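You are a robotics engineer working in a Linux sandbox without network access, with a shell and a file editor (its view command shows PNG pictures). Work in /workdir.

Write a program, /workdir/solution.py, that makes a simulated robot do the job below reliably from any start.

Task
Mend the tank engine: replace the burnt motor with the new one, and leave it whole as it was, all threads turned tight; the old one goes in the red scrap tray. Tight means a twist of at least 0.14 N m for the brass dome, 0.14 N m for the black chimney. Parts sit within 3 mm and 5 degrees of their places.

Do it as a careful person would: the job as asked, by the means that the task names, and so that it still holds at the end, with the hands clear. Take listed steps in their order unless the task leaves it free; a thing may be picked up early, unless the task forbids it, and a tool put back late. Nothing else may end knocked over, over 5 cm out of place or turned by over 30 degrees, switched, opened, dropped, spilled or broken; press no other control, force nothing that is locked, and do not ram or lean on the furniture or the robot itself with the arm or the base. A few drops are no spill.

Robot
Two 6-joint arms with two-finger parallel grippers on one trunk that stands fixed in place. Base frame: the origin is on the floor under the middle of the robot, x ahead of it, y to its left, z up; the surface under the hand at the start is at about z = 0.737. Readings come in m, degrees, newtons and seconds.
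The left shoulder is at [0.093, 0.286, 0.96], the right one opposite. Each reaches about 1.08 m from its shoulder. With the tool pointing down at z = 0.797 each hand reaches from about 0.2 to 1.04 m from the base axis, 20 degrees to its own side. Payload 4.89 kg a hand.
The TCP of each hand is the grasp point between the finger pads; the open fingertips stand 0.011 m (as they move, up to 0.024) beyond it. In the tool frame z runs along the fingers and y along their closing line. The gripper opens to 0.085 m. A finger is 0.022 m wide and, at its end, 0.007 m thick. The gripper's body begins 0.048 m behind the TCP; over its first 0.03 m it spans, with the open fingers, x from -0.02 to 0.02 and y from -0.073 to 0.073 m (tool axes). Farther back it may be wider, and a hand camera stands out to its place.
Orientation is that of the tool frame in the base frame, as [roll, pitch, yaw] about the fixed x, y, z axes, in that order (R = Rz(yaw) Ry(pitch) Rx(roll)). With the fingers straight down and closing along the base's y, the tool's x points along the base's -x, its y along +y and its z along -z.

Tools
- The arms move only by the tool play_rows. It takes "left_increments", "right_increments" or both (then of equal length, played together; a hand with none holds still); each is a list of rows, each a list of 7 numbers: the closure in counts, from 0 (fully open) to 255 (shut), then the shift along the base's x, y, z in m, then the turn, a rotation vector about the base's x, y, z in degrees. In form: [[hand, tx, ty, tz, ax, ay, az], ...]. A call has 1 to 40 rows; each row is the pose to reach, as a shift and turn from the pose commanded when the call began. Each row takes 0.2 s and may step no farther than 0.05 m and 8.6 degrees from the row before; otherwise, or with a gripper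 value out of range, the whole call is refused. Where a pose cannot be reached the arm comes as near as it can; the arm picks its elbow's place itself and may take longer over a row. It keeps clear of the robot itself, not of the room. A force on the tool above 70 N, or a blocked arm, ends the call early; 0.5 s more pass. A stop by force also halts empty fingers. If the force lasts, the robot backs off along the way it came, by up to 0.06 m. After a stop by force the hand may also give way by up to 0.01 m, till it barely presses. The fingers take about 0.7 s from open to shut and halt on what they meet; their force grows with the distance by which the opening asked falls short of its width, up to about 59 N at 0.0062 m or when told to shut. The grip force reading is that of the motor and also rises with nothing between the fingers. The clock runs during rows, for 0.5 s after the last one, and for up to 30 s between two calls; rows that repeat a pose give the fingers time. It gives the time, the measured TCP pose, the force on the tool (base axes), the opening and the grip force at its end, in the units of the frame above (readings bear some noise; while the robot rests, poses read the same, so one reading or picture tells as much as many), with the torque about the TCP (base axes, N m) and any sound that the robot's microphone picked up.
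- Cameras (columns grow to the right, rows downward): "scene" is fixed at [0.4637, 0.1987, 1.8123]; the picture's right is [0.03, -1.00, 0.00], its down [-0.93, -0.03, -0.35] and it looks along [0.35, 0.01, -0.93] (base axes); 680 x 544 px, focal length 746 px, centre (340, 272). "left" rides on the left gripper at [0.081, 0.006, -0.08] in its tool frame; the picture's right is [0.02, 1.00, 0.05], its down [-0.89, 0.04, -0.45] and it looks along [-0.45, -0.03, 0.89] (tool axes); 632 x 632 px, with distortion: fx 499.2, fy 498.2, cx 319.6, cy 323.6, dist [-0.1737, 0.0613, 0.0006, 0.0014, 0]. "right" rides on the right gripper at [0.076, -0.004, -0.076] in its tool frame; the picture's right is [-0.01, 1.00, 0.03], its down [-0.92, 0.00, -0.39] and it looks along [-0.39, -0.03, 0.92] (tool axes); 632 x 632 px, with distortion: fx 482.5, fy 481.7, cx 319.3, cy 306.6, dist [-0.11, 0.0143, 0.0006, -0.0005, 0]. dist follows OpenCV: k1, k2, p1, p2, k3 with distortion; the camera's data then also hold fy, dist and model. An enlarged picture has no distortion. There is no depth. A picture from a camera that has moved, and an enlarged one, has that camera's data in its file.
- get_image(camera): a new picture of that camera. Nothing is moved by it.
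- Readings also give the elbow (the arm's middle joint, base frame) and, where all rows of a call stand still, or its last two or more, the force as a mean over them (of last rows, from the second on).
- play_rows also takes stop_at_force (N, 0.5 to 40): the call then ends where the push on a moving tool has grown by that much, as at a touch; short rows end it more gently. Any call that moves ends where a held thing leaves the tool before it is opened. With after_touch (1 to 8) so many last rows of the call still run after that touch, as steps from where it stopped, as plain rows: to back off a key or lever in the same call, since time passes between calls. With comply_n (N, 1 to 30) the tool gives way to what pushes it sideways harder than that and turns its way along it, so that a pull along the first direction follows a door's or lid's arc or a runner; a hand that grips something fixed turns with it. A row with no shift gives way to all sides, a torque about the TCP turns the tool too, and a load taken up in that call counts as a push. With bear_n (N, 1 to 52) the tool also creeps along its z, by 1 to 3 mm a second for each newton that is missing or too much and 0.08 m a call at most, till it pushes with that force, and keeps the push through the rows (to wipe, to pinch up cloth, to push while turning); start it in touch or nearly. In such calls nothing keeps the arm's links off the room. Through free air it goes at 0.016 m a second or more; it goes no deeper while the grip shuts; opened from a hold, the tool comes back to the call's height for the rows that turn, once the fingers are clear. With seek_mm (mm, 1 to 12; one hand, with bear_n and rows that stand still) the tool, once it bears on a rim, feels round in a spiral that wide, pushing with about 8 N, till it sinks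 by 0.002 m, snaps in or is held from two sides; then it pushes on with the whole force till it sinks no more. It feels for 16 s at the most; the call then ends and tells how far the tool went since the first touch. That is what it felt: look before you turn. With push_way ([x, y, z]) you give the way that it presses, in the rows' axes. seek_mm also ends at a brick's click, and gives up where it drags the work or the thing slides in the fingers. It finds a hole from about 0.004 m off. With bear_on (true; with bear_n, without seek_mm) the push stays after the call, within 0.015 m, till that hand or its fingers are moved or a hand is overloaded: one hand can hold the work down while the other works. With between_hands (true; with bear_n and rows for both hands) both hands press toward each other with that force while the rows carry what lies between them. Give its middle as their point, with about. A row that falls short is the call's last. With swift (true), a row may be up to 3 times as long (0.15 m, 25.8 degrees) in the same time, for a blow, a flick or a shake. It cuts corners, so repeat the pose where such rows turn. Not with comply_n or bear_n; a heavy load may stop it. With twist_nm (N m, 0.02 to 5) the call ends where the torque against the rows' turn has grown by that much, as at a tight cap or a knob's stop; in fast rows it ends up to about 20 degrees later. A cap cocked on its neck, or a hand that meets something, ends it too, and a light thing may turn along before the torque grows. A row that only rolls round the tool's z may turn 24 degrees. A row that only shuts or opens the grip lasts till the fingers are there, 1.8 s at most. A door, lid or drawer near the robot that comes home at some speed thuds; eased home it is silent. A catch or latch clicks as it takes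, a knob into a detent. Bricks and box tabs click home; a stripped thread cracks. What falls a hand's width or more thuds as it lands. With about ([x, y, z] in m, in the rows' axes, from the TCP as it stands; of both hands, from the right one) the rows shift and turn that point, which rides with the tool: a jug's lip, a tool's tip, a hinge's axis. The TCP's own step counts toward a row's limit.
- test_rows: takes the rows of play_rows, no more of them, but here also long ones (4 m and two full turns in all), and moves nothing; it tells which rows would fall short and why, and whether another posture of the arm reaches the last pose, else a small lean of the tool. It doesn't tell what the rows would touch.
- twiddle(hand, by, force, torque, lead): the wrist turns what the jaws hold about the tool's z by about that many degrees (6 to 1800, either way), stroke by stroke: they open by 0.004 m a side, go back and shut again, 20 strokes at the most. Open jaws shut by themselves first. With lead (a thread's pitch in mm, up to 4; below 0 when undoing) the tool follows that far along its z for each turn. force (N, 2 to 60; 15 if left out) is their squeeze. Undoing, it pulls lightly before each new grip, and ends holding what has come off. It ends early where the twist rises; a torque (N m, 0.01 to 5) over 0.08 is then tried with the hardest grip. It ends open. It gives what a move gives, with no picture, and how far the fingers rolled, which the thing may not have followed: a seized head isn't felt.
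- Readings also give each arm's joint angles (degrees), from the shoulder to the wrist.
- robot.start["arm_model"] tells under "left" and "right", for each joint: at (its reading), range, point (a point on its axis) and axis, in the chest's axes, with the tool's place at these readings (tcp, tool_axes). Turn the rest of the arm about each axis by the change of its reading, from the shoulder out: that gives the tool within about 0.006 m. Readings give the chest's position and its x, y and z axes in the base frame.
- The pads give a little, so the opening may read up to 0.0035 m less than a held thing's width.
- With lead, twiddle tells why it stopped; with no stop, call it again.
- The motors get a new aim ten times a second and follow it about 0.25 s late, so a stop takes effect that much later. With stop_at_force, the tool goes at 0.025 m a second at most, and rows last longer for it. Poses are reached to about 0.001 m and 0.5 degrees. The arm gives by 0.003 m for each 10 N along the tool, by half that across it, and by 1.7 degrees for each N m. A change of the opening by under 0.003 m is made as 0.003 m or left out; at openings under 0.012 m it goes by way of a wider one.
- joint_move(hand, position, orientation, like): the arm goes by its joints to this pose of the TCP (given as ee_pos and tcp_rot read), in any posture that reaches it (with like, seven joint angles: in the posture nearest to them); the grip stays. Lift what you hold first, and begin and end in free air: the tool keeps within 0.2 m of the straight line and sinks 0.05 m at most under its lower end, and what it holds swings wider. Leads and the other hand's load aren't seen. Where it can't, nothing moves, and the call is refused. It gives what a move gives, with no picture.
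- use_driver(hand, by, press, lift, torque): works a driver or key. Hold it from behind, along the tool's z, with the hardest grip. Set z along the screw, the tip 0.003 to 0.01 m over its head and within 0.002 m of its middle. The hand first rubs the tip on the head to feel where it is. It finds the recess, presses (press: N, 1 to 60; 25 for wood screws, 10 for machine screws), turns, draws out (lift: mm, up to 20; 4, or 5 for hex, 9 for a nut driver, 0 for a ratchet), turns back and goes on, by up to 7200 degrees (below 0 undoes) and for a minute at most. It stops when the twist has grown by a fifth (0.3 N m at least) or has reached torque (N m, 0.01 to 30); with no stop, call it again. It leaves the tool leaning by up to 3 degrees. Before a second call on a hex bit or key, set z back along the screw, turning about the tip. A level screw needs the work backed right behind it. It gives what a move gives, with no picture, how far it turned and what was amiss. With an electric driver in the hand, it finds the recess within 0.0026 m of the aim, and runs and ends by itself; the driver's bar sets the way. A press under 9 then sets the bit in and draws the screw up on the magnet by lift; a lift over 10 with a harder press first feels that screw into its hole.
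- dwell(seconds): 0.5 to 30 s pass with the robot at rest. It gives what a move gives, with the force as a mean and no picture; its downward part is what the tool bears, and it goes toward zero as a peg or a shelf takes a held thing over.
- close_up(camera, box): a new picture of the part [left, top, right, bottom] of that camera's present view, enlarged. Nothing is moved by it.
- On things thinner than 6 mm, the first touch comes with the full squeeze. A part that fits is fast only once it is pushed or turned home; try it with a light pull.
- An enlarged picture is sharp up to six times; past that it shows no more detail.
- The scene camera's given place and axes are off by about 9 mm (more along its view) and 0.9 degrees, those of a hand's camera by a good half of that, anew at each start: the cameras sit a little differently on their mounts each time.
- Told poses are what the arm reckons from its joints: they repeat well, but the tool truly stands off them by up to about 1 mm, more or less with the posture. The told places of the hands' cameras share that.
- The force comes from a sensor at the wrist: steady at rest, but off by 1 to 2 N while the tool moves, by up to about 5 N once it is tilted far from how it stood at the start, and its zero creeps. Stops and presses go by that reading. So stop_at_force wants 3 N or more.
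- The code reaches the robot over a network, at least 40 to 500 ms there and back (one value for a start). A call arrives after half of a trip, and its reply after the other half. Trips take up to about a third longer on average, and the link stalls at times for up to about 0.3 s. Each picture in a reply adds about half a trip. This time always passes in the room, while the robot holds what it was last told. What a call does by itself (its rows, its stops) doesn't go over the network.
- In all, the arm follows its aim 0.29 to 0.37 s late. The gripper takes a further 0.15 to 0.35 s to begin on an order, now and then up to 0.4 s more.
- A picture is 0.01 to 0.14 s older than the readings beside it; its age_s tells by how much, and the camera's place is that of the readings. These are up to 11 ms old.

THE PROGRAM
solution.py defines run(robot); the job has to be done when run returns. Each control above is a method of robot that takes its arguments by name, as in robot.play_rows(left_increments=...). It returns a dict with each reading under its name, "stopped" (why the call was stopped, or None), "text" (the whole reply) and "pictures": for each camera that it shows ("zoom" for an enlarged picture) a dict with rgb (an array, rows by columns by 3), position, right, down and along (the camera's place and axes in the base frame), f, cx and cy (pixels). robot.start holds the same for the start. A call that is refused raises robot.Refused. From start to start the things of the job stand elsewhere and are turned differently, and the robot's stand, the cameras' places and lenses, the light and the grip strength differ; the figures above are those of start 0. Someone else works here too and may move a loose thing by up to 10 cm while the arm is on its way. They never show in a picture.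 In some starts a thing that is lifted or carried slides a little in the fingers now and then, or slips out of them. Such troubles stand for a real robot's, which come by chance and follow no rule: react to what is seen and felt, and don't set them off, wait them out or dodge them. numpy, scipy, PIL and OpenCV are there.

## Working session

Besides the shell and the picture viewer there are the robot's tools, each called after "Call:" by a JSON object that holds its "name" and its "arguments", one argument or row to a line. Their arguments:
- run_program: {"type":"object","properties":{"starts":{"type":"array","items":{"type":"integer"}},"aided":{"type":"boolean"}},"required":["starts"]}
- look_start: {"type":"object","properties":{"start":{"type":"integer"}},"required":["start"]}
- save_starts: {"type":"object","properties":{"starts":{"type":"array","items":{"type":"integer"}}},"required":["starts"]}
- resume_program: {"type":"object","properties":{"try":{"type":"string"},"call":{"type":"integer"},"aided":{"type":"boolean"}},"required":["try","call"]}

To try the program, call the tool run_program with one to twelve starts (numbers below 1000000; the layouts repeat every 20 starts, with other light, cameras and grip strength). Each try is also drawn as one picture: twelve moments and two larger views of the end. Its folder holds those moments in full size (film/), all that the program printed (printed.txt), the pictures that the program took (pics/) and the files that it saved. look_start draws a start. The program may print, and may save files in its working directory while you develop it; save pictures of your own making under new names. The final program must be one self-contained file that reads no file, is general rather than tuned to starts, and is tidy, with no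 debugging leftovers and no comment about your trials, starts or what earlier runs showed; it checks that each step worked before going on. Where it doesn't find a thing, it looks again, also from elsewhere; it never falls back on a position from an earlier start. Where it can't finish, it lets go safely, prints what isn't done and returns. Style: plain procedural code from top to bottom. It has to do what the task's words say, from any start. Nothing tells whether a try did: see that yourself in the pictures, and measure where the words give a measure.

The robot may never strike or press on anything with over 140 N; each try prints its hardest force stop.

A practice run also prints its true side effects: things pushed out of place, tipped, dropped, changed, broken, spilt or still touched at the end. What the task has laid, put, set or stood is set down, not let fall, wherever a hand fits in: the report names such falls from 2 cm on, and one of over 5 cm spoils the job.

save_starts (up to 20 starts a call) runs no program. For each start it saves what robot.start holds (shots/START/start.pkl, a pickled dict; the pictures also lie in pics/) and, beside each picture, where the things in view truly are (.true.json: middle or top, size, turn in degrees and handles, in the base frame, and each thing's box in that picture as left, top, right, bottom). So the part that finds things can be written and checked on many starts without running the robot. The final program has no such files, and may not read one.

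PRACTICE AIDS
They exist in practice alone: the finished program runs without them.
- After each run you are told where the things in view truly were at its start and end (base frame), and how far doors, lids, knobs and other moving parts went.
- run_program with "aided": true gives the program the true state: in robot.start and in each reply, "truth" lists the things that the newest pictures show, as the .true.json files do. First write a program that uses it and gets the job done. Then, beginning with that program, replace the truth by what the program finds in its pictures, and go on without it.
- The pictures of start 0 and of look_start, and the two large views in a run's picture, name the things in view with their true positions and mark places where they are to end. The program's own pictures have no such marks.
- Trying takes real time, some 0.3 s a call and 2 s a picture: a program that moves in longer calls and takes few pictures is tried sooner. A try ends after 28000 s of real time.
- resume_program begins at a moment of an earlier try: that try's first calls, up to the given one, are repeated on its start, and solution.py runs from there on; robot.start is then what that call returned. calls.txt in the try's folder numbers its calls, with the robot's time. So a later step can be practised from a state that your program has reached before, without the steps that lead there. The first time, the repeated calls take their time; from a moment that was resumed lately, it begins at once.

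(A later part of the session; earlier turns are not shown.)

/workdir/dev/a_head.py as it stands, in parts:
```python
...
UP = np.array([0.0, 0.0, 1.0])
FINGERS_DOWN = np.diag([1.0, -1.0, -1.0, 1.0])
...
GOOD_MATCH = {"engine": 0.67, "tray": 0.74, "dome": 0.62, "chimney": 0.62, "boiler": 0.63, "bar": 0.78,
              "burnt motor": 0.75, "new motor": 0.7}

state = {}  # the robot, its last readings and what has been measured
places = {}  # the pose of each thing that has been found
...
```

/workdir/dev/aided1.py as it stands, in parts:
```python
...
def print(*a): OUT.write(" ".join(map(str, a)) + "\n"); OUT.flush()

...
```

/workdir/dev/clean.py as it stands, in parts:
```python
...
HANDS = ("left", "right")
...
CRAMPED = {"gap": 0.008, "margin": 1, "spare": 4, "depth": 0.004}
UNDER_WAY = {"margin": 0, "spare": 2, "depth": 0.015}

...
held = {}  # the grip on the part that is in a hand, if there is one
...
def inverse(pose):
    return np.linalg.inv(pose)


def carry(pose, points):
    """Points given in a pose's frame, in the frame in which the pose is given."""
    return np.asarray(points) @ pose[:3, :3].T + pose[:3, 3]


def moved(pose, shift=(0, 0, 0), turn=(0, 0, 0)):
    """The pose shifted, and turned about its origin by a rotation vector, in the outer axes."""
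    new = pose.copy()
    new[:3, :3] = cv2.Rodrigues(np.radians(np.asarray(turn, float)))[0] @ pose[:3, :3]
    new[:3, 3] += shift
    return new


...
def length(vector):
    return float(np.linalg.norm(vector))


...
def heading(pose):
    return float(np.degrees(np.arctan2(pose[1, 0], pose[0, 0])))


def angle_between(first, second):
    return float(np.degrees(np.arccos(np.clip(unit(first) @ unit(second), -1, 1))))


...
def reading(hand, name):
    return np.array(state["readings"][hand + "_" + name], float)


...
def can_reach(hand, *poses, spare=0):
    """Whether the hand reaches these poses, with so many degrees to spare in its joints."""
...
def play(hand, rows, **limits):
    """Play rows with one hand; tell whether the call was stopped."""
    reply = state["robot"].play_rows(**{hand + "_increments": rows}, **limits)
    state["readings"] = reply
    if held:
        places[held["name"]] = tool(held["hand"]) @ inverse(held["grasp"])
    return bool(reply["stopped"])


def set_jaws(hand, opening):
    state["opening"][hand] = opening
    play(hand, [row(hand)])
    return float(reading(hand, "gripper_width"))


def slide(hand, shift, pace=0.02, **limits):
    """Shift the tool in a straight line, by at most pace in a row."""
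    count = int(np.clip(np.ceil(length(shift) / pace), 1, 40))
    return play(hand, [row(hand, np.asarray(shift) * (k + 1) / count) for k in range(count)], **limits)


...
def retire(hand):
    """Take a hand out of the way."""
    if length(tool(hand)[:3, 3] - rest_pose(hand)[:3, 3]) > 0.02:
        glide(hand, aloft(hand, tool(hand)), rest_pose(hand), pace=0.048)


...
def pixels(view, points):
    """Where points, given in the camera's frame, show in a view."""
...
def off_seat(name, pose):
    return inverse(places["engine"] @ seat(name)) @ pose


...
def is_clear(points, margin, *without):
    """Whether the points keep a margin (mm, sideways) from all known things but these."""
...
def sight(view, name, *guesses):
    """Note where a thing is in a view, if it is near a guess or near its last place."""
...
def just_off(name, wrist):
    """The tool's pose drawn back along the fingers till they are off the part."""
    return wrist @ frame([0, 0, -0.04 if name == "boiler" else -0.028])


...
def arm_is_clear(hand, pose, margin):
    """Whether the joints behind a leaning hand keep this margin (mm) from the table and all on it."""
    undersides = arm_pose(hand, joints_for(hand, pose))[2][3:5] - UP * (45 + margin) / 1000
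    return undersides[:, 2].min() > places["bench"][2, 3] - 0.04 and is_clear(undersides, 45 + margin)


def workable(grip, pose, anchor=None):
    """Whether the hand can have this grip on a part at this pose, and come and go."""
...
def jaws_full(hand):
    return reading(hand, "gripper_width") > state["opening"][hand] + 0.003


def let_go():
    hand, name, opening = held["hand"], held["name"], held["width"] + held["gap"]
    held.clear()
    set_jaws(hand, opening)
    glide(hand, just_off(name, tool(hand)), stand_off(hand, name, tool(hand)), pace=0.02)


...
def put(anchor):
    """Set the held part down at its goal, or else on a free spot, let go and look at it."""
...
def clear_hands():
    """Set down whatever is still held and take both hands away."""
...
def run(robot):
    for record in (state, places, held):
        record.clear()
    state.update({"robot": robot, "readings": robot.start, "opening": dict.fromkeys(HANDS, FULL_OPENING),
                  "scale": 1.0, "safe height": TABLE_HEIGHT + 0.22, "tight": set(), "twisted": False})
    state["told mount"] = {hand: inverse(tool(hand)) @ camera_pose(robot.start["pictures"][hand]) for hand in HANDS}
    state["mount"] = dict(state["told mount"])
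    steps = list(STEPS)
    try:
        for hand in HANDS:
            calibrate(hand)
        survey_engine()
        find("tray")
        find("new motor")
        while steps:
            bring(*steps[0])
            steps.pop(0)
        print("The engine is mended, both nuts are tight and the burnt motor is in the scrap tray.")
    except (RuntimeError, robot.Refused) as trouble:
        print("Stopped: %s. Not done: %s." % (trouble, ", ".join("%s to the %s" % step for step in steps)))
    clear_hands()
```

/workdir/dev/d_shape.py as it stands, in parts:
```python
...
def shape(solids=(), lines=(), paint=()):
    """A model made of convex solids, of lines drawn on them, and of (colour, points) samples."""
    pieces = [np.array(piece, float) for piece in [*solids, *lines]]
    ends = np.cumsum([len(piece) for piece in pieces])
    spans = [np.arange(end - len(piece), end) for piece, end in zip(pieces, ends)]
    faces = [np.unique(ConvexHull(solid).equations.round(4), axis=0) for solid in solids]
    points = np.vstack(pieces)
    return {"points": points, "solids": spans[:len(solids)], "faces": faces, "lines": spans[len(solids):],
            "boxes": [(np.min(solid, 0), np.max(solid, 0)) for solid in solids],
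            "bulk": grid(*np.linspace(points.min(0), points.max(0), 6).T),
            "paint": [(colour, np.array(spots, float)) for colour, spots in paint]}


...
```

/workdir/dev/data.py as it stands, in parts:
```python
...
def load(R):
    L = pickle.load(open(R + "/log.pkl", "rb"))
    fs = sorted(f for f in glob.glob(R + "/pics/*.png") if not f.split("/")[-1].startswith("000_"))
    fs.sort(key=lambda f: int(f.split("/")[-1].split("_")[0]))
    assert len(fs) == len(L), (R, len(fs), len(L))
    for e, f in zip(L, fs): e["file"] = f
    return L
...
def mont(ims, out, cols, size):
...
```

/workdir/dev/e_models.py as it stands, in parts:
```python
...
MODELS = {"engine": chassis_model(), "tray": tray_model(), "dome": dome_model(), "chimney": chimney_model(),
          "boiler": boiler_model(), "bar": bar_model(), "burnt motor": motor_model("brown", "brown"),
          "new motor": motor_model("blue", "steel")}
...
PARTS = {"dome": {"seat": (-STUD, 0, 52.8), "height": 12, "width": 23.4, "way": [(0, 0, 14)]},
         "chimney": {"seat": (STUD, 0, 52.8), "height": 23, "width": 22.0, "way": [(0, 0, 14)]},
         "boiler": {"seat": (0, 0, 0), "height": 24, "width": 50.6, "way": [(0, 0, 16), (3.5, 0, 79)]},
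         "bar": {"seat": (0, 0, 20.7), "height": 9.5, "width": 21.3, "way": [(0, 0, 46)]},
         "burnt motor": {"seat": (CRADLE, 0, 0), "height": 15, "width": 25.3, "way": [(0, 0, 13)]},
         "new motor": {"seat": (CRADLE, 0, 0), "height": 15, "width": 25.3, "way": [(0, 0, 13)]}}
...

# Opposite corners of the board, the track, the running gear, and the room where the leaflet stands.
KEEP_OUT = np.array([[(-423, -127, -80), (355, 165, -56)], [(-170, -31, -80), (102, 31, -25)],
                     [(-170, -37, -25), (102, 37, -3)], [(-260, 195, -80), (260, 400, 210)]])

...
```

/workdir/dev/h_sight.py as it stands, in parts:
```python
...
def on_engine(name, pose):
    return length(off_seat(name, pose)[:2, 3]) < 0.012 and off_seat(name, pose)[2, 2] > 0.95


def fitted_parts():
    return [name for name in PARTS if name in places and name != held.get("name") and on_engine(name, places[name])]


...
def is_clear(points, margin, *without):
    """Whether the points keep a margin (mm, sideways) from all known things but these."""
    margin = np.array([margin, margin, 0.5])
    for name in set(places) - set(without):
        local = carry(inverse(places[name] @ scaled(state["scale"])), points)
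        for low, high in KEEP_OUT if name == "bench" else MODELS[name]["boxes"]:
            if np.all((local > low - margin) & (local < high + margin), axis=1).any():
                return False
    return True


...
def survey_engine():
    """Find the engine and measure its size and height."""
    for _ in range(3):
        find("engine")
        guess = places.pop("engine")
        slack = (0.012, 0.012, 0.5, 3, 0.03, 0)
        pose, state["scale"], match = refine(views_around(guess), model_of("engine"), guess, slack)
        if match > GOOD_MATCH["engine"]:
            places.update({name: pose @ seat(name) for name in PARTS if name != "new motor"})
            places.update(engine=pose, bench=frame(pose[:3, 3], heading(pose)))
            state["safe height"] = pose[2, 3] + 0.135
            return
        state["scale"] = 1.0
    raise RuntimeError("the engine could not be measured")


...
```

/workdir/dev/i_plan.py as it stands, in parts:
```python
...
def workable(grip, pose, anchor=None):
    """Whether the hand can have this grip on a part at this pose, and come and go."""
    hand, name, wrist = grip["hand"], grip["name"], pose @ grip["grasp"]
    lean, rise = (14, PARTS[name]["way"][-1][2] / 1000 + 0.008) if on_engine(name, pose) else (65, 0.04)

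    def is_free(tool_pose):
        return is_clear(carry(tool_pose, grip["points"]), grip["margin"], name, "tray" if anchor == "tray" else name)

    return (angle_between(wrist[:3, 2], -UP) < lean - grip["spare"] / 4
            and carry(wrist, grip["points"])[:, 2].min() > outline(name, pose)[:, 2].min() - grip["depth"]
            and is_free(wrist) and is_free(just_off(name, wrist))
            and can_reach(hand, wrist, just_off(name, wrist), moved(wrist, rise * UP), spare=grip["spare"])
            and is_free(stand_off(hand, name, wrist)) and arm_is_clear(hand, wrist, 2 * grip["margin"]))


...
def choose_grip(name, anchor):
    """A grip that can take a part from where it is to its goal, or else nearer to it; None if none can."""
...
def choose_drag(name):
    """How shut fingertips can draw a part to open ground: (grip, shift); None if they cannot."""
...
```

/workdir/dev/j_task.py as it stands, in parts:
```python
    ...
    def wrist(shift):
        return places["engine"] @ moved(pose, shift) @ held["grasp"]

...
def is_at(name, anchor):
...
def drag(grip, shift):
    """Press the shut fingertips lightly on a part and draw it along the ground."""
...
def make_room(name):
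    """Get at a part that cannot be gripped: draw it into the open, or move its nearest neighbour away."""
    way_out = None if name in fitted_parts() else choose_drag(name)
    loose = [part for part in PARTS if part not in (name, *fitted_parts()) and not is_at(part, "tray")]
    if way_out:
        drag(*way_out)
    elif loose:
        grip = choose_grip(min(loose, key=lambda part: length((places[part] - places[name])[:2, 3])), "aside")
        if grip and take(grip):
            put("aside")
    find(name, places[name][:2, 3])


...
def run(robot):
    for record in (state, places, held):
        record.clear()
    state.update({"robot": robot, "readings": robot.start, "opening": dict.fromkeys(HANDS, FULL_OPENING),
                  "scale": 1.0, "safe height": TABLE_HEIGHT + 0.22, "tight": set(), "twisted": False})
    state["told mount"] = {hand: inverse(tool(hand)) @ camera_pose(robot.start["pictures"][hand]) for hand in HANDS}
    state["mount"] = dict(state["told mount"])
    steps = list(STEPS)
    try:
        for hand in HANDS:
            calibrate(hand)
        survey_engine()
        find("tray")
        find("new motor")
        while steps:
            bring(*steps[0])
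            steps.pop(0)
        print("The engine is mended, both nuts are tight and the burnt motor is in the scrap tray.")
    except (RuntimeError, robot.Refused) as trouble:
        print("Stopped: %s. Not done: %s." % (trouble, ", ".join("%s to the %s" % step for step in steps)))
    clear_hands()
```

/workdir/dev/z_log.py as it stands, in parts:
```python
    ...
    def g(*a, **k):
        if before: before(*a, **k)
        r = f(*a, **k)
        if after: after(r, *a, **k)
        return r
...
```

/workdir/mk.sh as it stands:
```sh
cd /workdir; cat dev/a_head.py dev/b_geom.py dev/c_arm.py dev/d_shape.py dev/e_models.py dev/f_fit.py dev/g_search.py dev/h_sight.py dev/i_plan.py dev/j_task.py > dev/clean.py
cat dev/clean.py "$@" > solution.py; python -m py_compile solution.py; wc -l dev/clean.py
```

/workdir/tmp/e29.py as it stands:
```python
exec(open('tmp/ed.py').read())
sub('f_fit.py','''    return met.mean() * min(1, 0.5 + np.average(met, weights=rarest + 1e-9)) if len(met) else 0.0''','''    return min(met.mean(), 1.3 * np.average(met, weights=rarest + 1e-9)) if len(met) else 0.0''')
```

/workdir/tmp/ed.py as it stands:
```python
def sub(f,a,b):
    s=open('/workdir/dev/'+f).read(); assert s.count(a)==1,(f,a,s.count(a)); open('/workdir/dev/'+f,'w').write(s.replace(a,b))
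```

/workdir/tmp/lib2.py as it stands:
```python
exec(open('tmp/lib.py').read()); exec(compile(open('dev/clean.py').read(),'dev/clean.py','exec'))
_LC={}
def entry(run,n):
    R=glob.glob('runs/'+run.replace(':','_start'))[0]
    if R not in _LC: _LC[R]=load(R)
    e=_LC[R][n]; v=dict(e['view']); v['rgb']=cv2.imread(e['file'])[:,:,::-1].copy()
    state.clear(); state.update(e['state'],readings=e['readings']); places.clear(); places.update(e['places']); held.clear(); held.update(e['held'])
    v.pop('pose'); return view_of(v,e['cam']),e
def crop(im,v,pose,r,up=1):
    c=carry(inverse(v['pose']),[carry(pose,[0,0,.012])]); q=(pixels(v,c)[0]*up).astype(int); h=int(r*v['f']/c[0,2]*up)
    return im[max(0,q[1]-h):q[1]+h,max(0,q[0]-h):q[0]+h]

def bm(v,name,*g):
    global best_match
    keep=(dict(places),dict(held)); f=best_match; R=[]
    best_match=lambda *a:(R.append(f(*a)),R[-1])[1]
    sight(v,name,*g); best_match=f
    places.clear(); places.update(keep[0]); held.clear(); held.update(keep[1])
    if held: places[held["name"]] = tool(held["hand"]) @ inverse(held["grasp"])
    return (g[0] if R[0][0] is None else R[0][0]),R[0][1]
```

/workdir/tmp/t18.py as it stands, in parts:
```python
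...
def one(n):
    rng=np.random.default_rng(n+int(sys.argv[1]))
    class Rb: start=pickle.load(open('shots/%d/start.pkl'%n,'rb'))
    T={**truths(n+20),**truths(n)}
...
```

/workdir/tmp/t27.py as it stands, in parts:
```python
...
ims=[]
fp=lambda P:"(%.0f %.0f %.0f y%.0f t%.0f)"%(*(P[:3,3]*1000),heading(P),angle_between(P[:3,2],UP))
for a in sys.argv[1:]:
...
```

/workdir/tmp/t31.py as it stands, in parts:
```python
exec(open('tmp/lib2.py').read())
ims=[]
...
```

View /workdir/tmp/m.png

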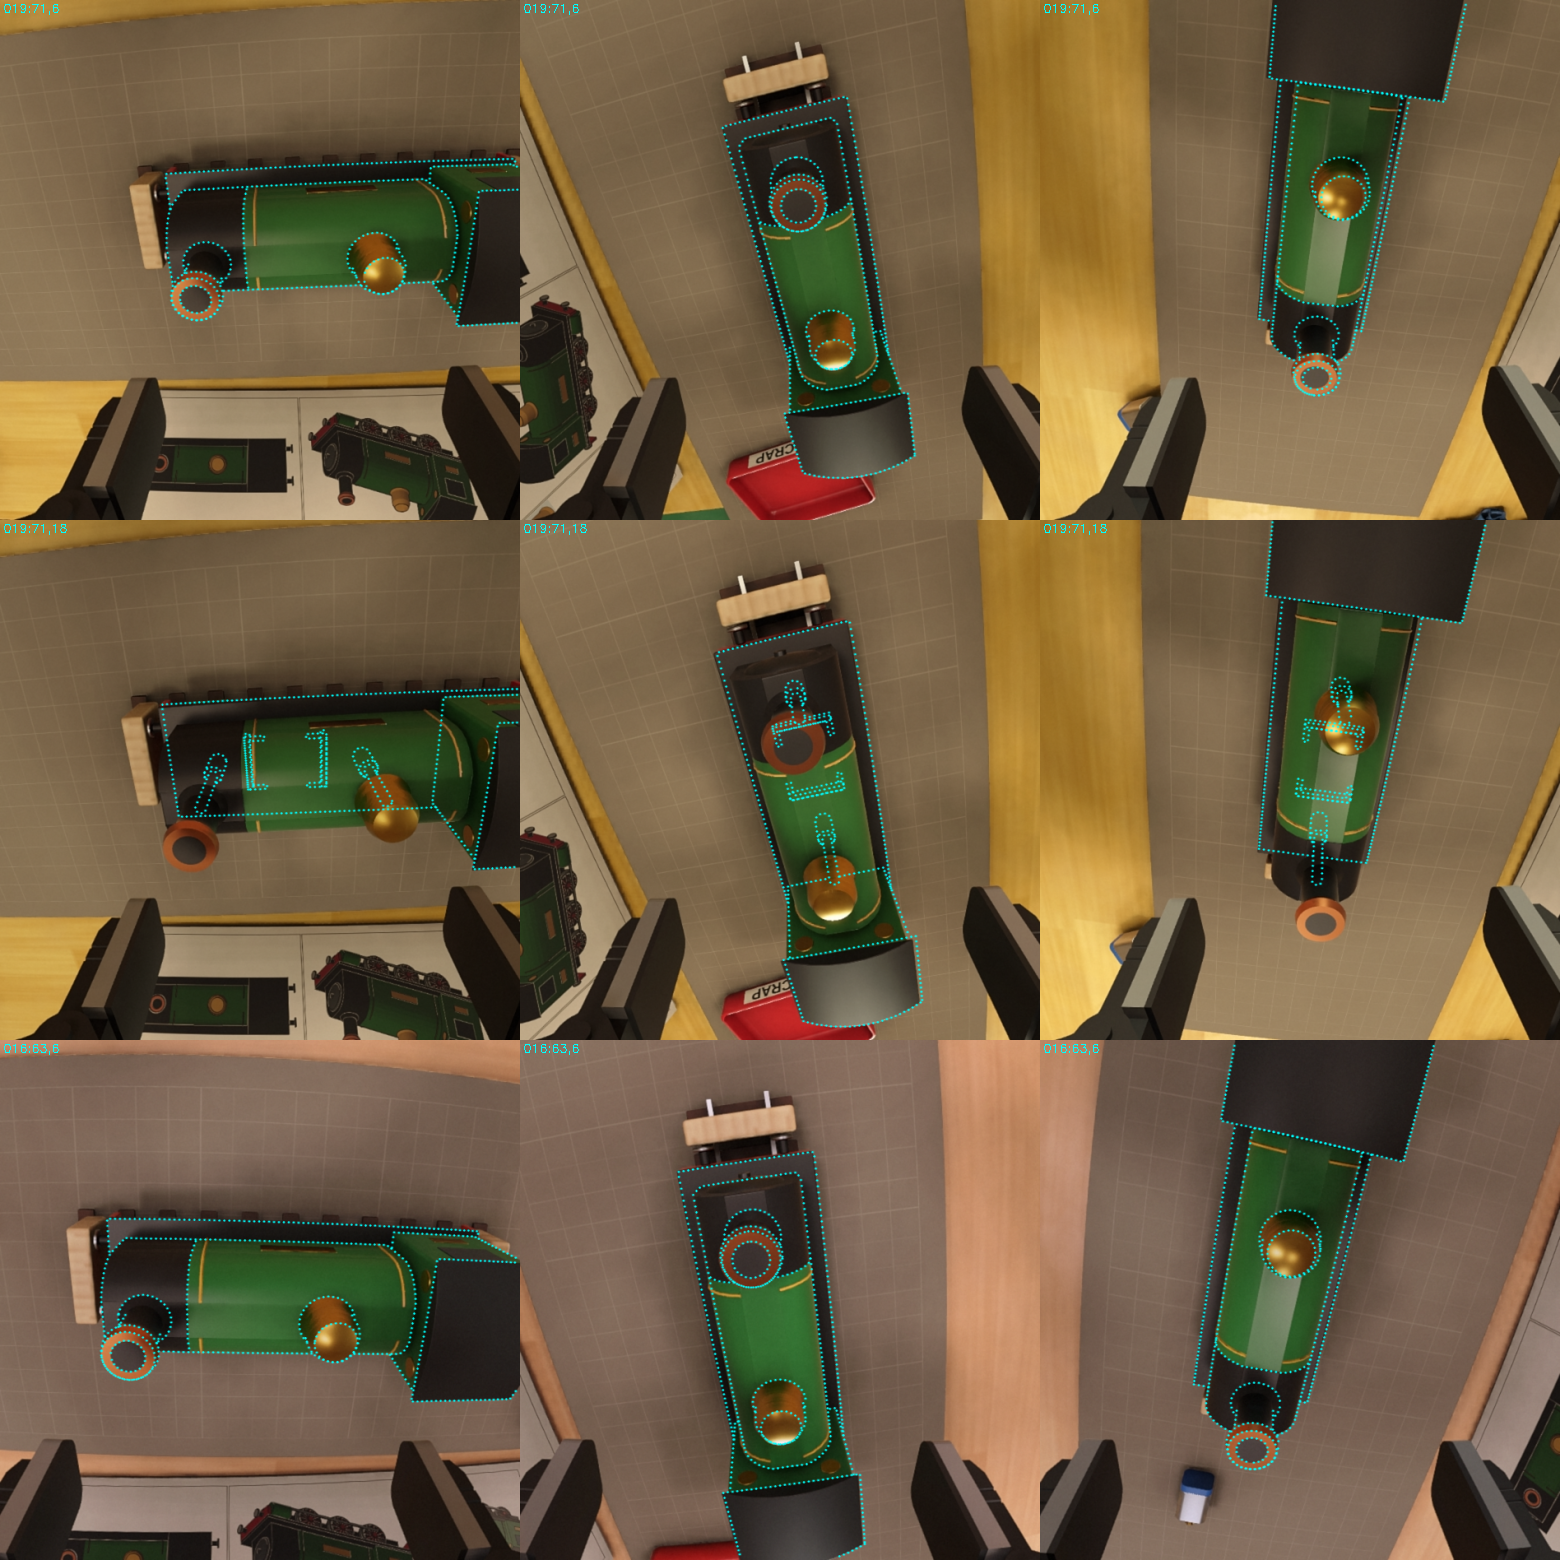

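```bash
cd /workdir && cat > tmp/t32.py <<'EOF'
exec(open('tmp/lib2.py').read())
ims=[]
for run,n in (('018:52',41),('018:58',72),('019:78',7)):
    v,e=entry(run,n)
    B=[x for x in _LC[glob.glob('runs/'+run.replace(':','_start'))[0]] if 'bench' in x['places']][0]['places']['bench']
    for lean in (20,30,40,50):
        xs,ss=np.meshgrid(np.linspace(-.3,.3,480),np.linspace(.16,-.02,144))
        P=np.dstack([xs,.197+ss*np.sin(np.radians(lean)),-.063+ss*np.cos(np.radians(lean))]).reshape(-1,3)
        q=pixels(v,carry(inverse(v['pose'])@B,P)).astype(np.float32).reshape(144,480,2)
        im=cv2.remap(v['rgb'],q,None,cv2.INTER_LINEAR); cv2.putText(im,'%s lean %d'%(run,lean),(4,14),0,.5,(0,255,255),1); ims.append(im)
im=np.hstack([np.vstack(ims[k*4:k*4+4]) for k in range(3)]); cv2.imwrite('tmp/m.png',im[:,:,::-1])
EOF
python tmp/t32.py; sed -n '/412.4   FOUND/,$p' runs/019_start78/out.txt | grep -v "match" | head -20 | cut -c1-140
```

```text
 412.4   FOUND burnt motor (-4.3 172.2 -61.9 | yaw 177.0 tilt 0.1)
 412.4   is_at burnt motor tray False (-261.5 -138.7 -10.7 | yaw 5.1 tilt 0.2)
 431.4 checked (-0.3 -0.3 -0.2 | yaw -0.0 tilt 0.7) False
 431.4 Error no grip
 431.4 Error make_room burnt motor
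 431.4   is_at dome tray False (-262.3 124.1 3.9 | yaw 98.0 tilt 0.2)
 431.4   is_at chimney tray False (-346.5 93.8 0.2 | yaw 90.0 tilt 0.3)
 431.4   is_at boiler tray False (-309.3 236.8 -9.9 | yaw -171.9 tilt 0.1)
 431.4   is_at bar tray False (-128.5 263.2 -8.2 | yaw -171.7 tilt 0.2)
 431.4   is_at new motor tray False (-491.3 60.9 10.3 | yaw -97.6 tilt 92.0)
 431.4   grip right (0.0 0.0 39.4 | yaw 0.0 tilt 0.0) 0.02
 444.2   take True
 451.4   lower down (-125.0 -88.4 -48.1 | yaw -90.0 tilt 0.0) True short 1.1
 454.6   FIND ('burnt motor', array([8.67768498e-01, 5.76857427e-04]))
 464.4   FOUND burnt motor (-4.1 172.0 -61.5 | yaw 176.9 tilt 1.2)
 489.0 checked (-0.4 -0.2 -0.3 | yaw -0.0 tilt 0.6) False
 489.0 Error no grip
 489.0 Error make_room burnt motor
 489.0   is_at dome tray False (-262.3 124.1 3.9 | yaw 98.0 tilt 0.2)
 489.0   is_at chimney tray False (-178.8 136.6 4.3 | yaw 97.9 tilt 0.2)
```

View /workdir/tmp/m.png

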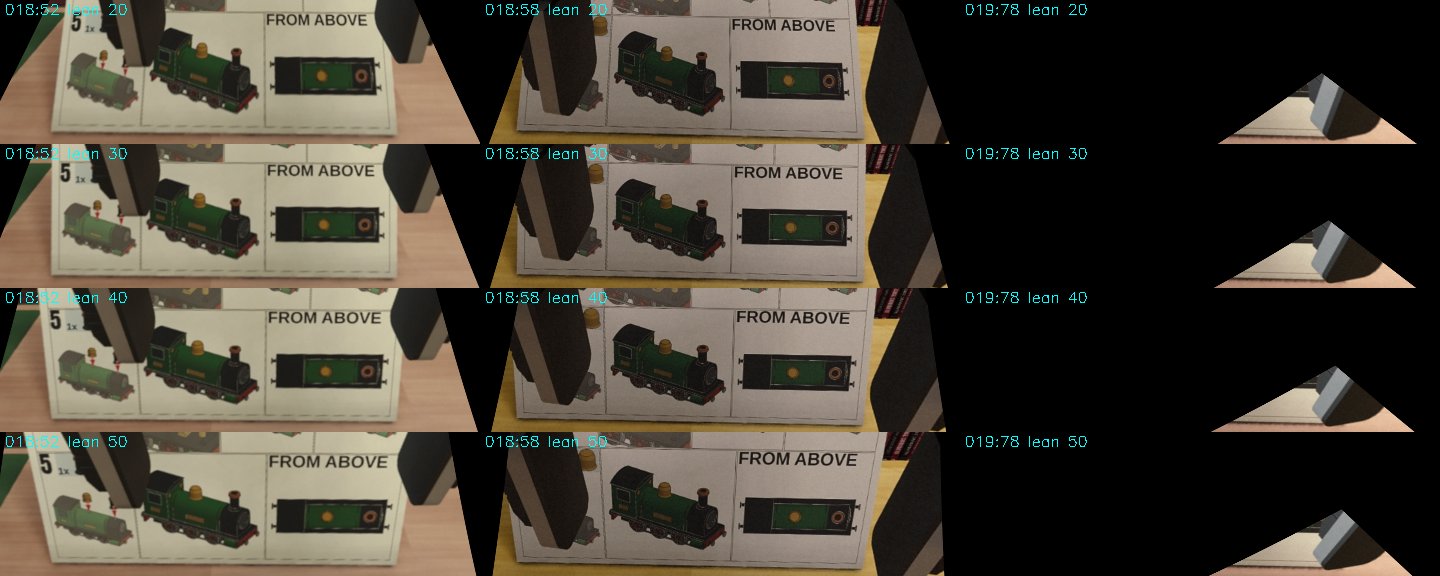

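```bash
cd /workdir && cat > tmp/e30.py <<'EOF'
exec(open('tmp/ed.py').read())
sub('e_models.py','''# Opposite corners of the board, the track, the running gear, and the room where the leaflet stands.
KEEP_OUT = np.array([[(-423, -127, -80), (355, 165, -56)], [(-170, -31, -80), (102, 31, -25)],
                     [(-170, -37, -25), (102, 37, -3)], [(-260, 195, -80), (260, 400, 210)]])''',
'''# Opposite corners of the board, the track and the running gear, and of steps round the leaning leaflet.
KEEP_OUT = np.array([[(-423, -127, -80), (355, 165, -56)], [(-170, -31, -80), (102, 31, -25)],
                     [(-170, -37, -25), (102, 37, -3)],
                     *([(-260, 195 + rise / 2, -80), (260, 400, rise - 33)] for rise in range(0, 250, 30))])''')
sub('d_shape.py','''"boxes": [(np.min(solid, 0), np.max(solid, 0)) for solid in solids],''','''"boxes": np.array([(np.min(solid, 0), np.max(solid, 0)) for solid in solids]),''')
sub('h_sight.py','''        for low, high in KEEP_OUT if name == "bench" else MODELS[name]["boxes"]:
            if np.all((local > low - margin) & (local < high + margin), axis=1).any():
                return False
''','''        boxes = KEEP_OUT if name == "bench" else MODELS[name]["boxes"]
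        if np.all((local > boxes[:, :1] - margin) & (local < boxes[:, 1:] + margin), axis=2).any():
            return False
''')
sub('i_plan.py','''    lean, rise = (14, PARTS[name]["way"][-1][2] / 1000 + 0.008) if on_engine(name, pose) else (65, 0.04)
''','''    upward, lean, rise = UP, 65, 0.04
    if on_engine(name, pose):
        upward, lean, rise = pose[:3, 2], 14, PARTS[name]["way"][-1][2] / 1000 + 0.008
''')
sub('i_plan.py','''angle_between(wrist[:3, 2], -UP) < lean''','''angle_between(wrist[:3, 2], -upward) < lean''')
sub('a_head.py','''              "burnt motor": 0.75, "new motor": 0.7}
''','''              "burnt motor": 0.75, "new motor": 0.7}
JOINT_MATCH = 0.5  # the same for one pose that has to suit pictures from several sides
''')
s=open('dev/h_sight.py').read(); assert s.count('match > GOOD_MATCH["engine"]')==2
open('dev/h_sight.py','w').write(s.replace('match > GOOD_MATCH["engine"]','match > JOINT_MATCH'))
sub('j_task.py','''    loose = [part for part in PARTS if part not in (name, *fitted_parts()) and not is_at(part, "tray")]
    if way_out:
        drag(*way_out)
    elif loose:
        grip = choose_grip(min(loose, key=lambda part: length((places[part] - places[name])[:2, 3])), "aside")
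''','''    distances = {part: length((places[part] - places[name])[:2, 3]) for part in PARTS
                 if part not in (name, *fitted_parts()) and not is_at(part, "tray")}
    if way_out:
        drag(*way_out)
    elif min(distances.values(), default=1) < 0.15:
        grip = choose_grip(min(distances, key=distances.get), "aside")
''')
EOF
python tmp/e30.py && sh mk.sh && cat > tmp/t33.py <<'EOF'
exec(open('tmp/lib2.py').read())
fp=lambda P:"(%.0f %.0f %.0f y%.0f t%.0f)"%(*(P[:3,3]*1000),heading(P),angle_between(P[:3,2],UP))
for a in sys.argv[1:]:
    run,t,name,anchor=a.split(','); R=glob.glob('runs/'+run.replace(':','_start'))[0]; L=load(R); _LC[R]=L
    n=next(k for k,e in enumerate(L) if e['readings']['clock']>float(t)); v,e=entry(run,n)
    class Rb: start=pickle.load(open('shots/%d/start.pkl'%(int(run.split(':')[1])%20),'rb'))
    state['robot']=Rb; t=time.time(); g=choose_grip(name,anchor)
    print(a,fp(inverse(places['bench'])@places[name]),g and (g['hand'],fp(g['grasp']@FINGERS_DOWN),g['gap']),'%.1fs'%(time.time()-t), g is None and choose_drag(name) is not None)
EOF
python tmp/t33.py "019:72,518,boiler,engine" "019:77,398,new motor,engine" "019:78,413,burnt motor,tray" "018:40,500,burnt motor,tray"; python dev/summ.py 019_start73 40 | tail -14 | cut -c1-150;  python dev/summ.py 019_start55 40 | tail -22 | cut -c1-150
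```

```text
1470 dev/clean.py
019:72,518,boiler,engine (3 -4 11 y1 t15) ('right', '(0 0 37 y0 t0)', 0.02) 0.1s False
019:77,398,new motor,engine (0 7 5 y-16 t16) ('right', '(0 0 32 y0 t0)', 0.02) 0.1s False
019:78,413,burnt motor,tray (-4 172 -62 y177 t0) ('left', '(-5 0 29 y90 t0)', 0.008) 0.3s False
018:40,500,burnt motor,tray (62 183 -62 y2 t1) None 0.2s False
      new m>eng 549.8 take False
      new m>eng 584.5 TEXT right {} [-0.3 0.2 -0.8] stopped in row 3 (right hand): the held thing left the tool; the commanded pose is now the measure
      592.6 FOUND new motor (265.5 -20.1 -51.3 113.2 t0.2) 8s m0.93
      new m>eng 592.6 take False
      702.2 Error SLIP boiler 5.3
      714.0 FOUND boiler (4.6 0.5 11.2 0.1 t0.4) 6s m0.98
      boile>eng 714.0 lower engine False {}
      boile>eng 714.0 is_at boiler engine False (3.9 -0.1 10.3 -0.4 t0.2)
      947.0 checked (2.4 0.3 1.7 -0.1 t0.8) False
      964.9 Error SLIP chimney 4.8
      985.8 FOUND chimney (48.4 -195.3 -50.8 179.2 t90.3) 14s m0.85
      chimn>eng 985.8 lower engine False {}
      chimn>eng 985.8 is_at chimney engine False (194.6 7.2 -105.6 -90.3 t90.0)
      1056.0 checked (2.4 0.3 1.6 -0.1 t0.9) False
      451.7 FOUND bar (-71.1 -65.8 -48.8 -157.2 t2.3) 5s m0.99
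      468.3 Error no grip
      468.3 Error make_room bar
      471.4 Error dragged bar [-0.039 -0.01 -0. ]
      476.4 FOUND bar (-71.0 -65.8 -48.7 -157.2 t2.2) 5s m0.99
      493.4 Error no grip
      493.4 Error make_room bar
      497.4 Error dragged bar [-0.039 -0.01 -0. ]
      502.6 FOUND bar (-71.1 -65.8 -48.5 -157.2 t2.2) 5s m0.99
      519.2 Error no grip
      519.2 Error make_room bar
      522.2 Error dragged bar [-0.039 -0.01 -0. ]
      527.3 FOUND bar (-70.9 -65.9 -48.3 -157.2 t2.1) 5s m0.98
      544.1 Error no grip
      544.1 Error make_room bar
      547.1 Error dragged bar [-0.039 -0.01 -0. ]
      552.2 FOUND bar (-71.1 -66.1 -48.6 -157.2 t2.0) 5s m0.99
      569.0 Error no grip
      569.0 Error make_room bar
      583.9 Error dragged bar [-0.039 -0.01 -0. ]
      588.6 FOUND bar (-70.8 -102.5 -47.3 -157.1 t1.6) 5s m0.97
      678.1 Error SLIP new motor 3.4
```

```bash
cd /workdir && awk '$1>=417 && $1<=422 || $1>=468 && $1<=472 || $1>=569 && $1<=584' runs/019_start55/out.txt | grep -v is_at | cut -c1-150; cat > tmp/t34.py <<'EOF'
exec(open('tmp/lib2.py').read())
fp=lambda P:"(%.1f %.1f %.1f y%.0f t%.0f)"%(*(P[:3,3]*1000),heading(P),angle_between(P[:3,2],UP))
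run='019:55'; R='runs/019_start55'; L=load(R); _LC[R]=L
class Rb: start=pickle.load(open('shots/15/start.pkl','rb'))
for t in (417.5,468.5,569.5):
    n=next(k for k,e in enumerate(L) if e['readings']['clock']>t); v,e=entry(run,n); state['robot']=Rb
    g,sh=choose_drag('bar'); print(g['hand'],fp(inverse(places['bench'])@places['bar']@g['grasp']@FINGERS_DOWN),sh)
    print(sight(v,'bar'),fp(inverse(places['bench'])@places['bar']),workable(g,places['bar']))
    w=places['bar']@g['grasp']; P=carry(w,g['points'])
    print([ (k,is_clear(P,0,*(set(places)-{k}))) for k in places], can_reach(g['hand'],w,just_off('bar',w),moved(w,.04*UP),spare=2), arm_is_clear(g['hand'],w,0))
C=pickle.load(open(R+'/calls.pkl','rb'))
for c in C:
    if 417<c['clock']<422 or 569<c['clock']<584: h=c['hand']; print(c['clock'],len(c['rows']),c['limits'],c[h+'_ee_pos'],c[h+'_force'],c[h+'_gripper_width'],c['stopped'])
EOF
python tmp/t34.py
```

```text
 417.2 checked (0.4 -1.6 -0.3 | yaw -1.4 tilt 0.6) False
 417.2 Error no grip
 417.2 Error make_room bar
 421.4     v51 bar match 0.97 (647.9 217.7 755.3 | yaw 126.6 tilt 2.3) d (0.4 -0.0 2.3 | yaw -0.5 tilt 0.1) 
 421.4 Error dragged bar [-0.039 -0.01  -0.   ]
 421.4   FIND ('bar', array([0.64792591, 0.21770624]))
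 468.3 checked (0.4 -1.6 -0.3 | yaw -1.4 tilt 0.6) False
 468.3 Error no grip
 468.3 Error make_room bar
 471.4     v63 bar match 0.99 (647.8 217.7 755.1 | yaw 126.6 tilt 2.2) d (0.5 0.0 2.1 | yaw -0.6 tilt 0.1) 
 471.4 Error dragged bar [-0.039 -0.01  -0.   ]
 471.4   FIND ('bar', array([0.64783435, 0.21766297]))
 569.0 checked (0.4 -1.6 -0.3 | yaw -1.3 tilt 0.6) False
 569.0 Error no grip
 569.0 Error make_room bar
 573.2     v87 bar match 1.00 (647.3 217.4 756.7 | yaw 128.2 tilt 1.0) d (0.5 0.3 3.7 | yaw 0.9 tilt 2.9) 
 583.9 Error dragged bar [-0.039 -0.01  -0.   ]
 583.9   FIND ('bar', array([0.60855717, 0.20746003]))
left (-71.4 -65.9 -11.3 y-90 t0) [-0.03874389 -0.00994542 -0.        ]
True (-71.7 -65.9 -46.4 y-158 t2) False
[('dome', True), ('chimney', True), ('boiler', True), ('bar', True), ('burnt motor', True), ('engine', False), ('bench', True), ('tray', True), ('new motor', True)] True True
left (-71.3 -65.9 -11.4 y-90 t0) [-0.03874389 -0.00994542 -0.        ]
True (-71.7 -66.0 -46.6 y-158 t2) False
[('dome', True), ('chimney', True), ('boiler', True), ('bar', True), ('burnt motor', True), ('engine', False), ('bench', True), ('tray', True), ('new motor', True)] True True
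left (-71.3 -66.2 -11.5 y-90 t0) [-0.03874389 -0.00994542 -0.        ]
True (-71.5 -66.6 -45.0 y-156 t1) True
[('dome', True), ('chimney', True), ('boiler', True), ('bar', True), ('burnt motor', True), ('engine', True), ('bench', True), ('tray', True), ('new motor', True)] True True
417.2 11 {} [0.7279, 0.1637, 0.9365] [-0.4, 0.3, 0.2] 0.0851 None
421.4 8 {} [0.6481, 0.2175, 0.8544] [-0.7, 0.0, 0.3] 0.0 None
573.2 8 {} [0.6471, 0.2174, 0.8544] [-0.5, -0.1, 0.7] 0.0 None
575.4 3 {} [0.6487, 0.2139, 0.8217] [-0.6, 0.1, 0.8] 0.0 None
576.7 2 {} [0.6485, 0.214, 0.8217] [-0.9, -0.2, 0.6] 0.0 None
578.9 6 {'stop_at_force': 5} [0.6478, 0.216, 0.7943] [-1.0, -0.1, 0.7] 0.0 None
582.0 11 {'bear_n': 5, 'push_way': [0, 0, -1]} [0.6102, 0.2059, 0.7922] [0.6, 0.0, 4.4] 0.0 None
583.9 5 {} [0.61, 0.2035, 0.854] [-0.9, 0.2, -0.6] 0.0 None
```

```bash
cd /workdir && cat > tmp/t35.py <<'EOF'
exec(open('tmp/lib2.py').read())
ims=[]; seen=set()
for R in sorted(glob.glob('runs/01[6-9]*')):
    run=R[5:].replace('_start',':'); lay=int(run.split(':')[1])%20
    if lay in seen: continue
    L=load(R); _LC[R]=L
    ns=[n for n,e in enumerate(L) if len(e['fits'])==1 and e['fits'][0][0]=='new motor' and e['fits'][0][3]>0.75 and not e['held']]
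    if len(ns)<2: continue
    seen.add(lay)
    for n in ns[1:5 if lay==18 else 2]:
        v,e=entry(run,n); ims.append((v['rgb'],'%s,%d'%(run,n)))
mont(ims,'tmp/m.png',6,260); print(len(ims))
EOF
python tmp/t35.py
```

```text
23
```

View /workdir/tmp/m.png

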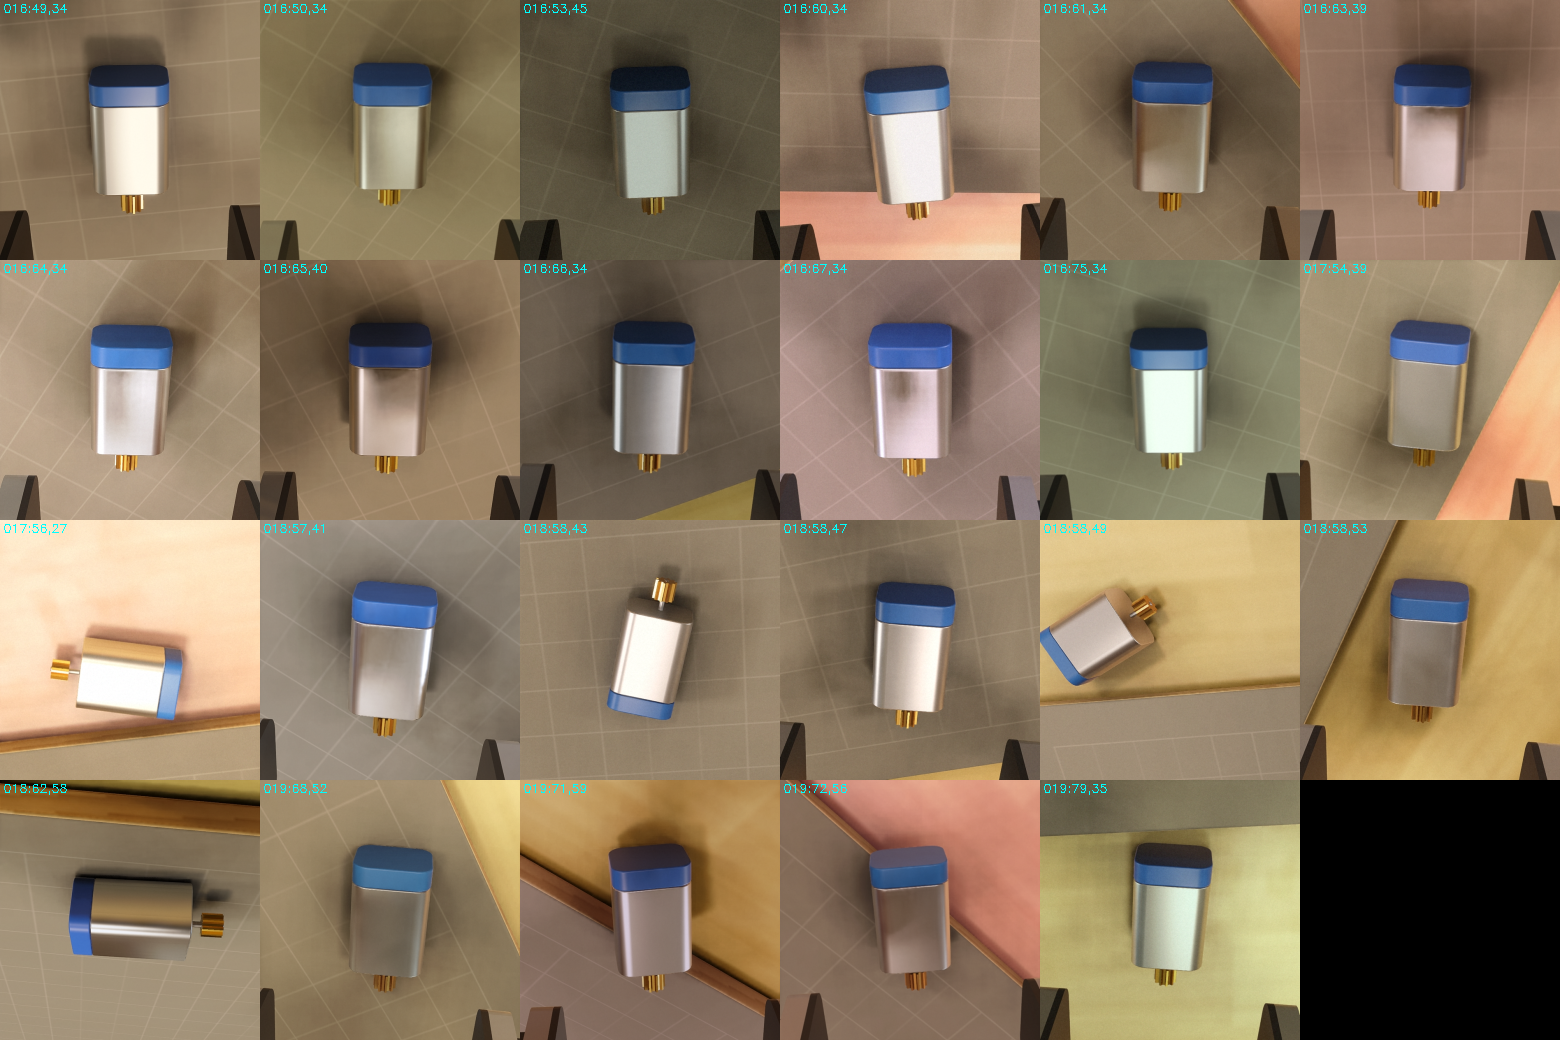

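```bash
cd /workdir && cat > tmp/e31.py <<'EOF'
exec(open('tmp/ed.py').read())
sub('a_head.py','''UNDER_WAY = {"margin": 0,''','''UNDER_WAY = {"margin": -1,''')
sub('e_models.py','''195 + rise / 2''','''199 + rise / 2''')
sub('j_task.py','''    if held:
        try:
            put("bench")
        except (RuntimeError, state["robot"].Refused) as trouble:
            print("While clearing the hands: %s." % trouble)
    if held:
        slide(held["hand"], -0.3 * UP, 0.008, stop_at_force=4)
        let_go()
    for hand in HANDS:
        retire(hand)
''','''    name = held.get("name")
    if held and length(off_seat(name, places[name])[:3, 3]) > 0.006:
        try:
            put("bench")
        except (RuntimeError, state["robot"].Refused) as trouble:
            print("The %s could not be put aside: %s." % (name, trouble))
    if held:
        slide(held["hand"], -0.3 * UP, 0.008, stop_at_force=4)
        let_go()
    for hand in HANDS:
        if jaws_full(hand):
            set_jaws(hand, float(reading(hand, "gripper_width")) + CRAMPED["gap"])
        retire(hand)
''')
sub('j_task.py','''for step in steps)))
    clear_hands()
''','''for step in steps)))
    try:
        clear_hands()
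    except (RuntimeError, robot.Refused) as trouble:
        print("The hands could not be taken away: %s." % trouble)
''')
EOF
python tmp/e31.py && sh mk.sh && cat > tmp/lint.py <<'EOF'
import ast,builtins,re
src=open('dev/clean.py').read(); T=ast.parse(src)
top=set()
for n in T.body:
    if isinstance(n,ast.FunctionDef): top.add(n.name)
    elif isinstance(n,(ast.Import,ast.ImportFrom)): top|={a.asname or a.name for a in n.names}
    else: top|={x.id for x in ast.walk(n) if isinstance(x,ast.Name) and isinstance(x.ctx,ast.Store)}
loads={x.id for x in ast.walk(T) if isinstance(x,ast.Name) and isinstance(x.ctx,ast.Load)}
print('unused top:',top-loads)
for f in T.body:
    if isinstance(f,ast.FunctionDef):
        st={x.id for x in ast.walk(f) if isinstance(x,ast.Name) and isinstance(x.ctx,ast.Store)}|{a.arg for a in ast.walk(f) if isinstance(a,ast.arg)}|{g.name for g in ast.walk(f) if isinstance(g,ast.FunctionDef) and g is not f}
        ld={x.id for x in ast.walk(f) if isinstance(x,ast.Name) and isinstance(x.ctx,ast.Load)}
        u=st-ld-{'_'}; m=ld-st-top-set(dir(builtins)); sh=(st&top)-{'rise'}
        if u or m or sh: print(f.name,'unused',u,'undefined',m,'shadows',sh)
for i,l in enumerate(src.split('\n'),1):
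    if len(l)>118: print(i,len(l))
print(sorted(set(re.findall(r'state\["([^"]+)"\]',src))), sorted(set(re.findall(r'PARTS\[[^\]]+\]+\["([^"]+)"\]',src))))
EOF
python tmp/lint.py
```

```text
1476 dev/clean.py
unused top: {'run'}
frame unused set() undefined set() shadows {'roll'}
tool unused set() undefined set() shadows {'roll'}
leg unused set() undefined set() shadows {'roll'}
rounded unused set() undefined set() shadows {'outline'}
rests unused set() undefined set() shadows {'roll'}
pinches unused set() undefined set() shadows {'roll'}
free_spots unused set() undefined set() shadows {'roll'}
clear_hands unused set() undefined {'trouble'} shadows set()
run unused set() undefined {'trouble'} shadows set()
669 122
763 120
888 119
897 119
['mount', 'opening', 'readings', 'robot', 'safe height', 'scale', 'tight', 'told mount', 'twisted'] ['height', 'seat', 'way', 'width']
```

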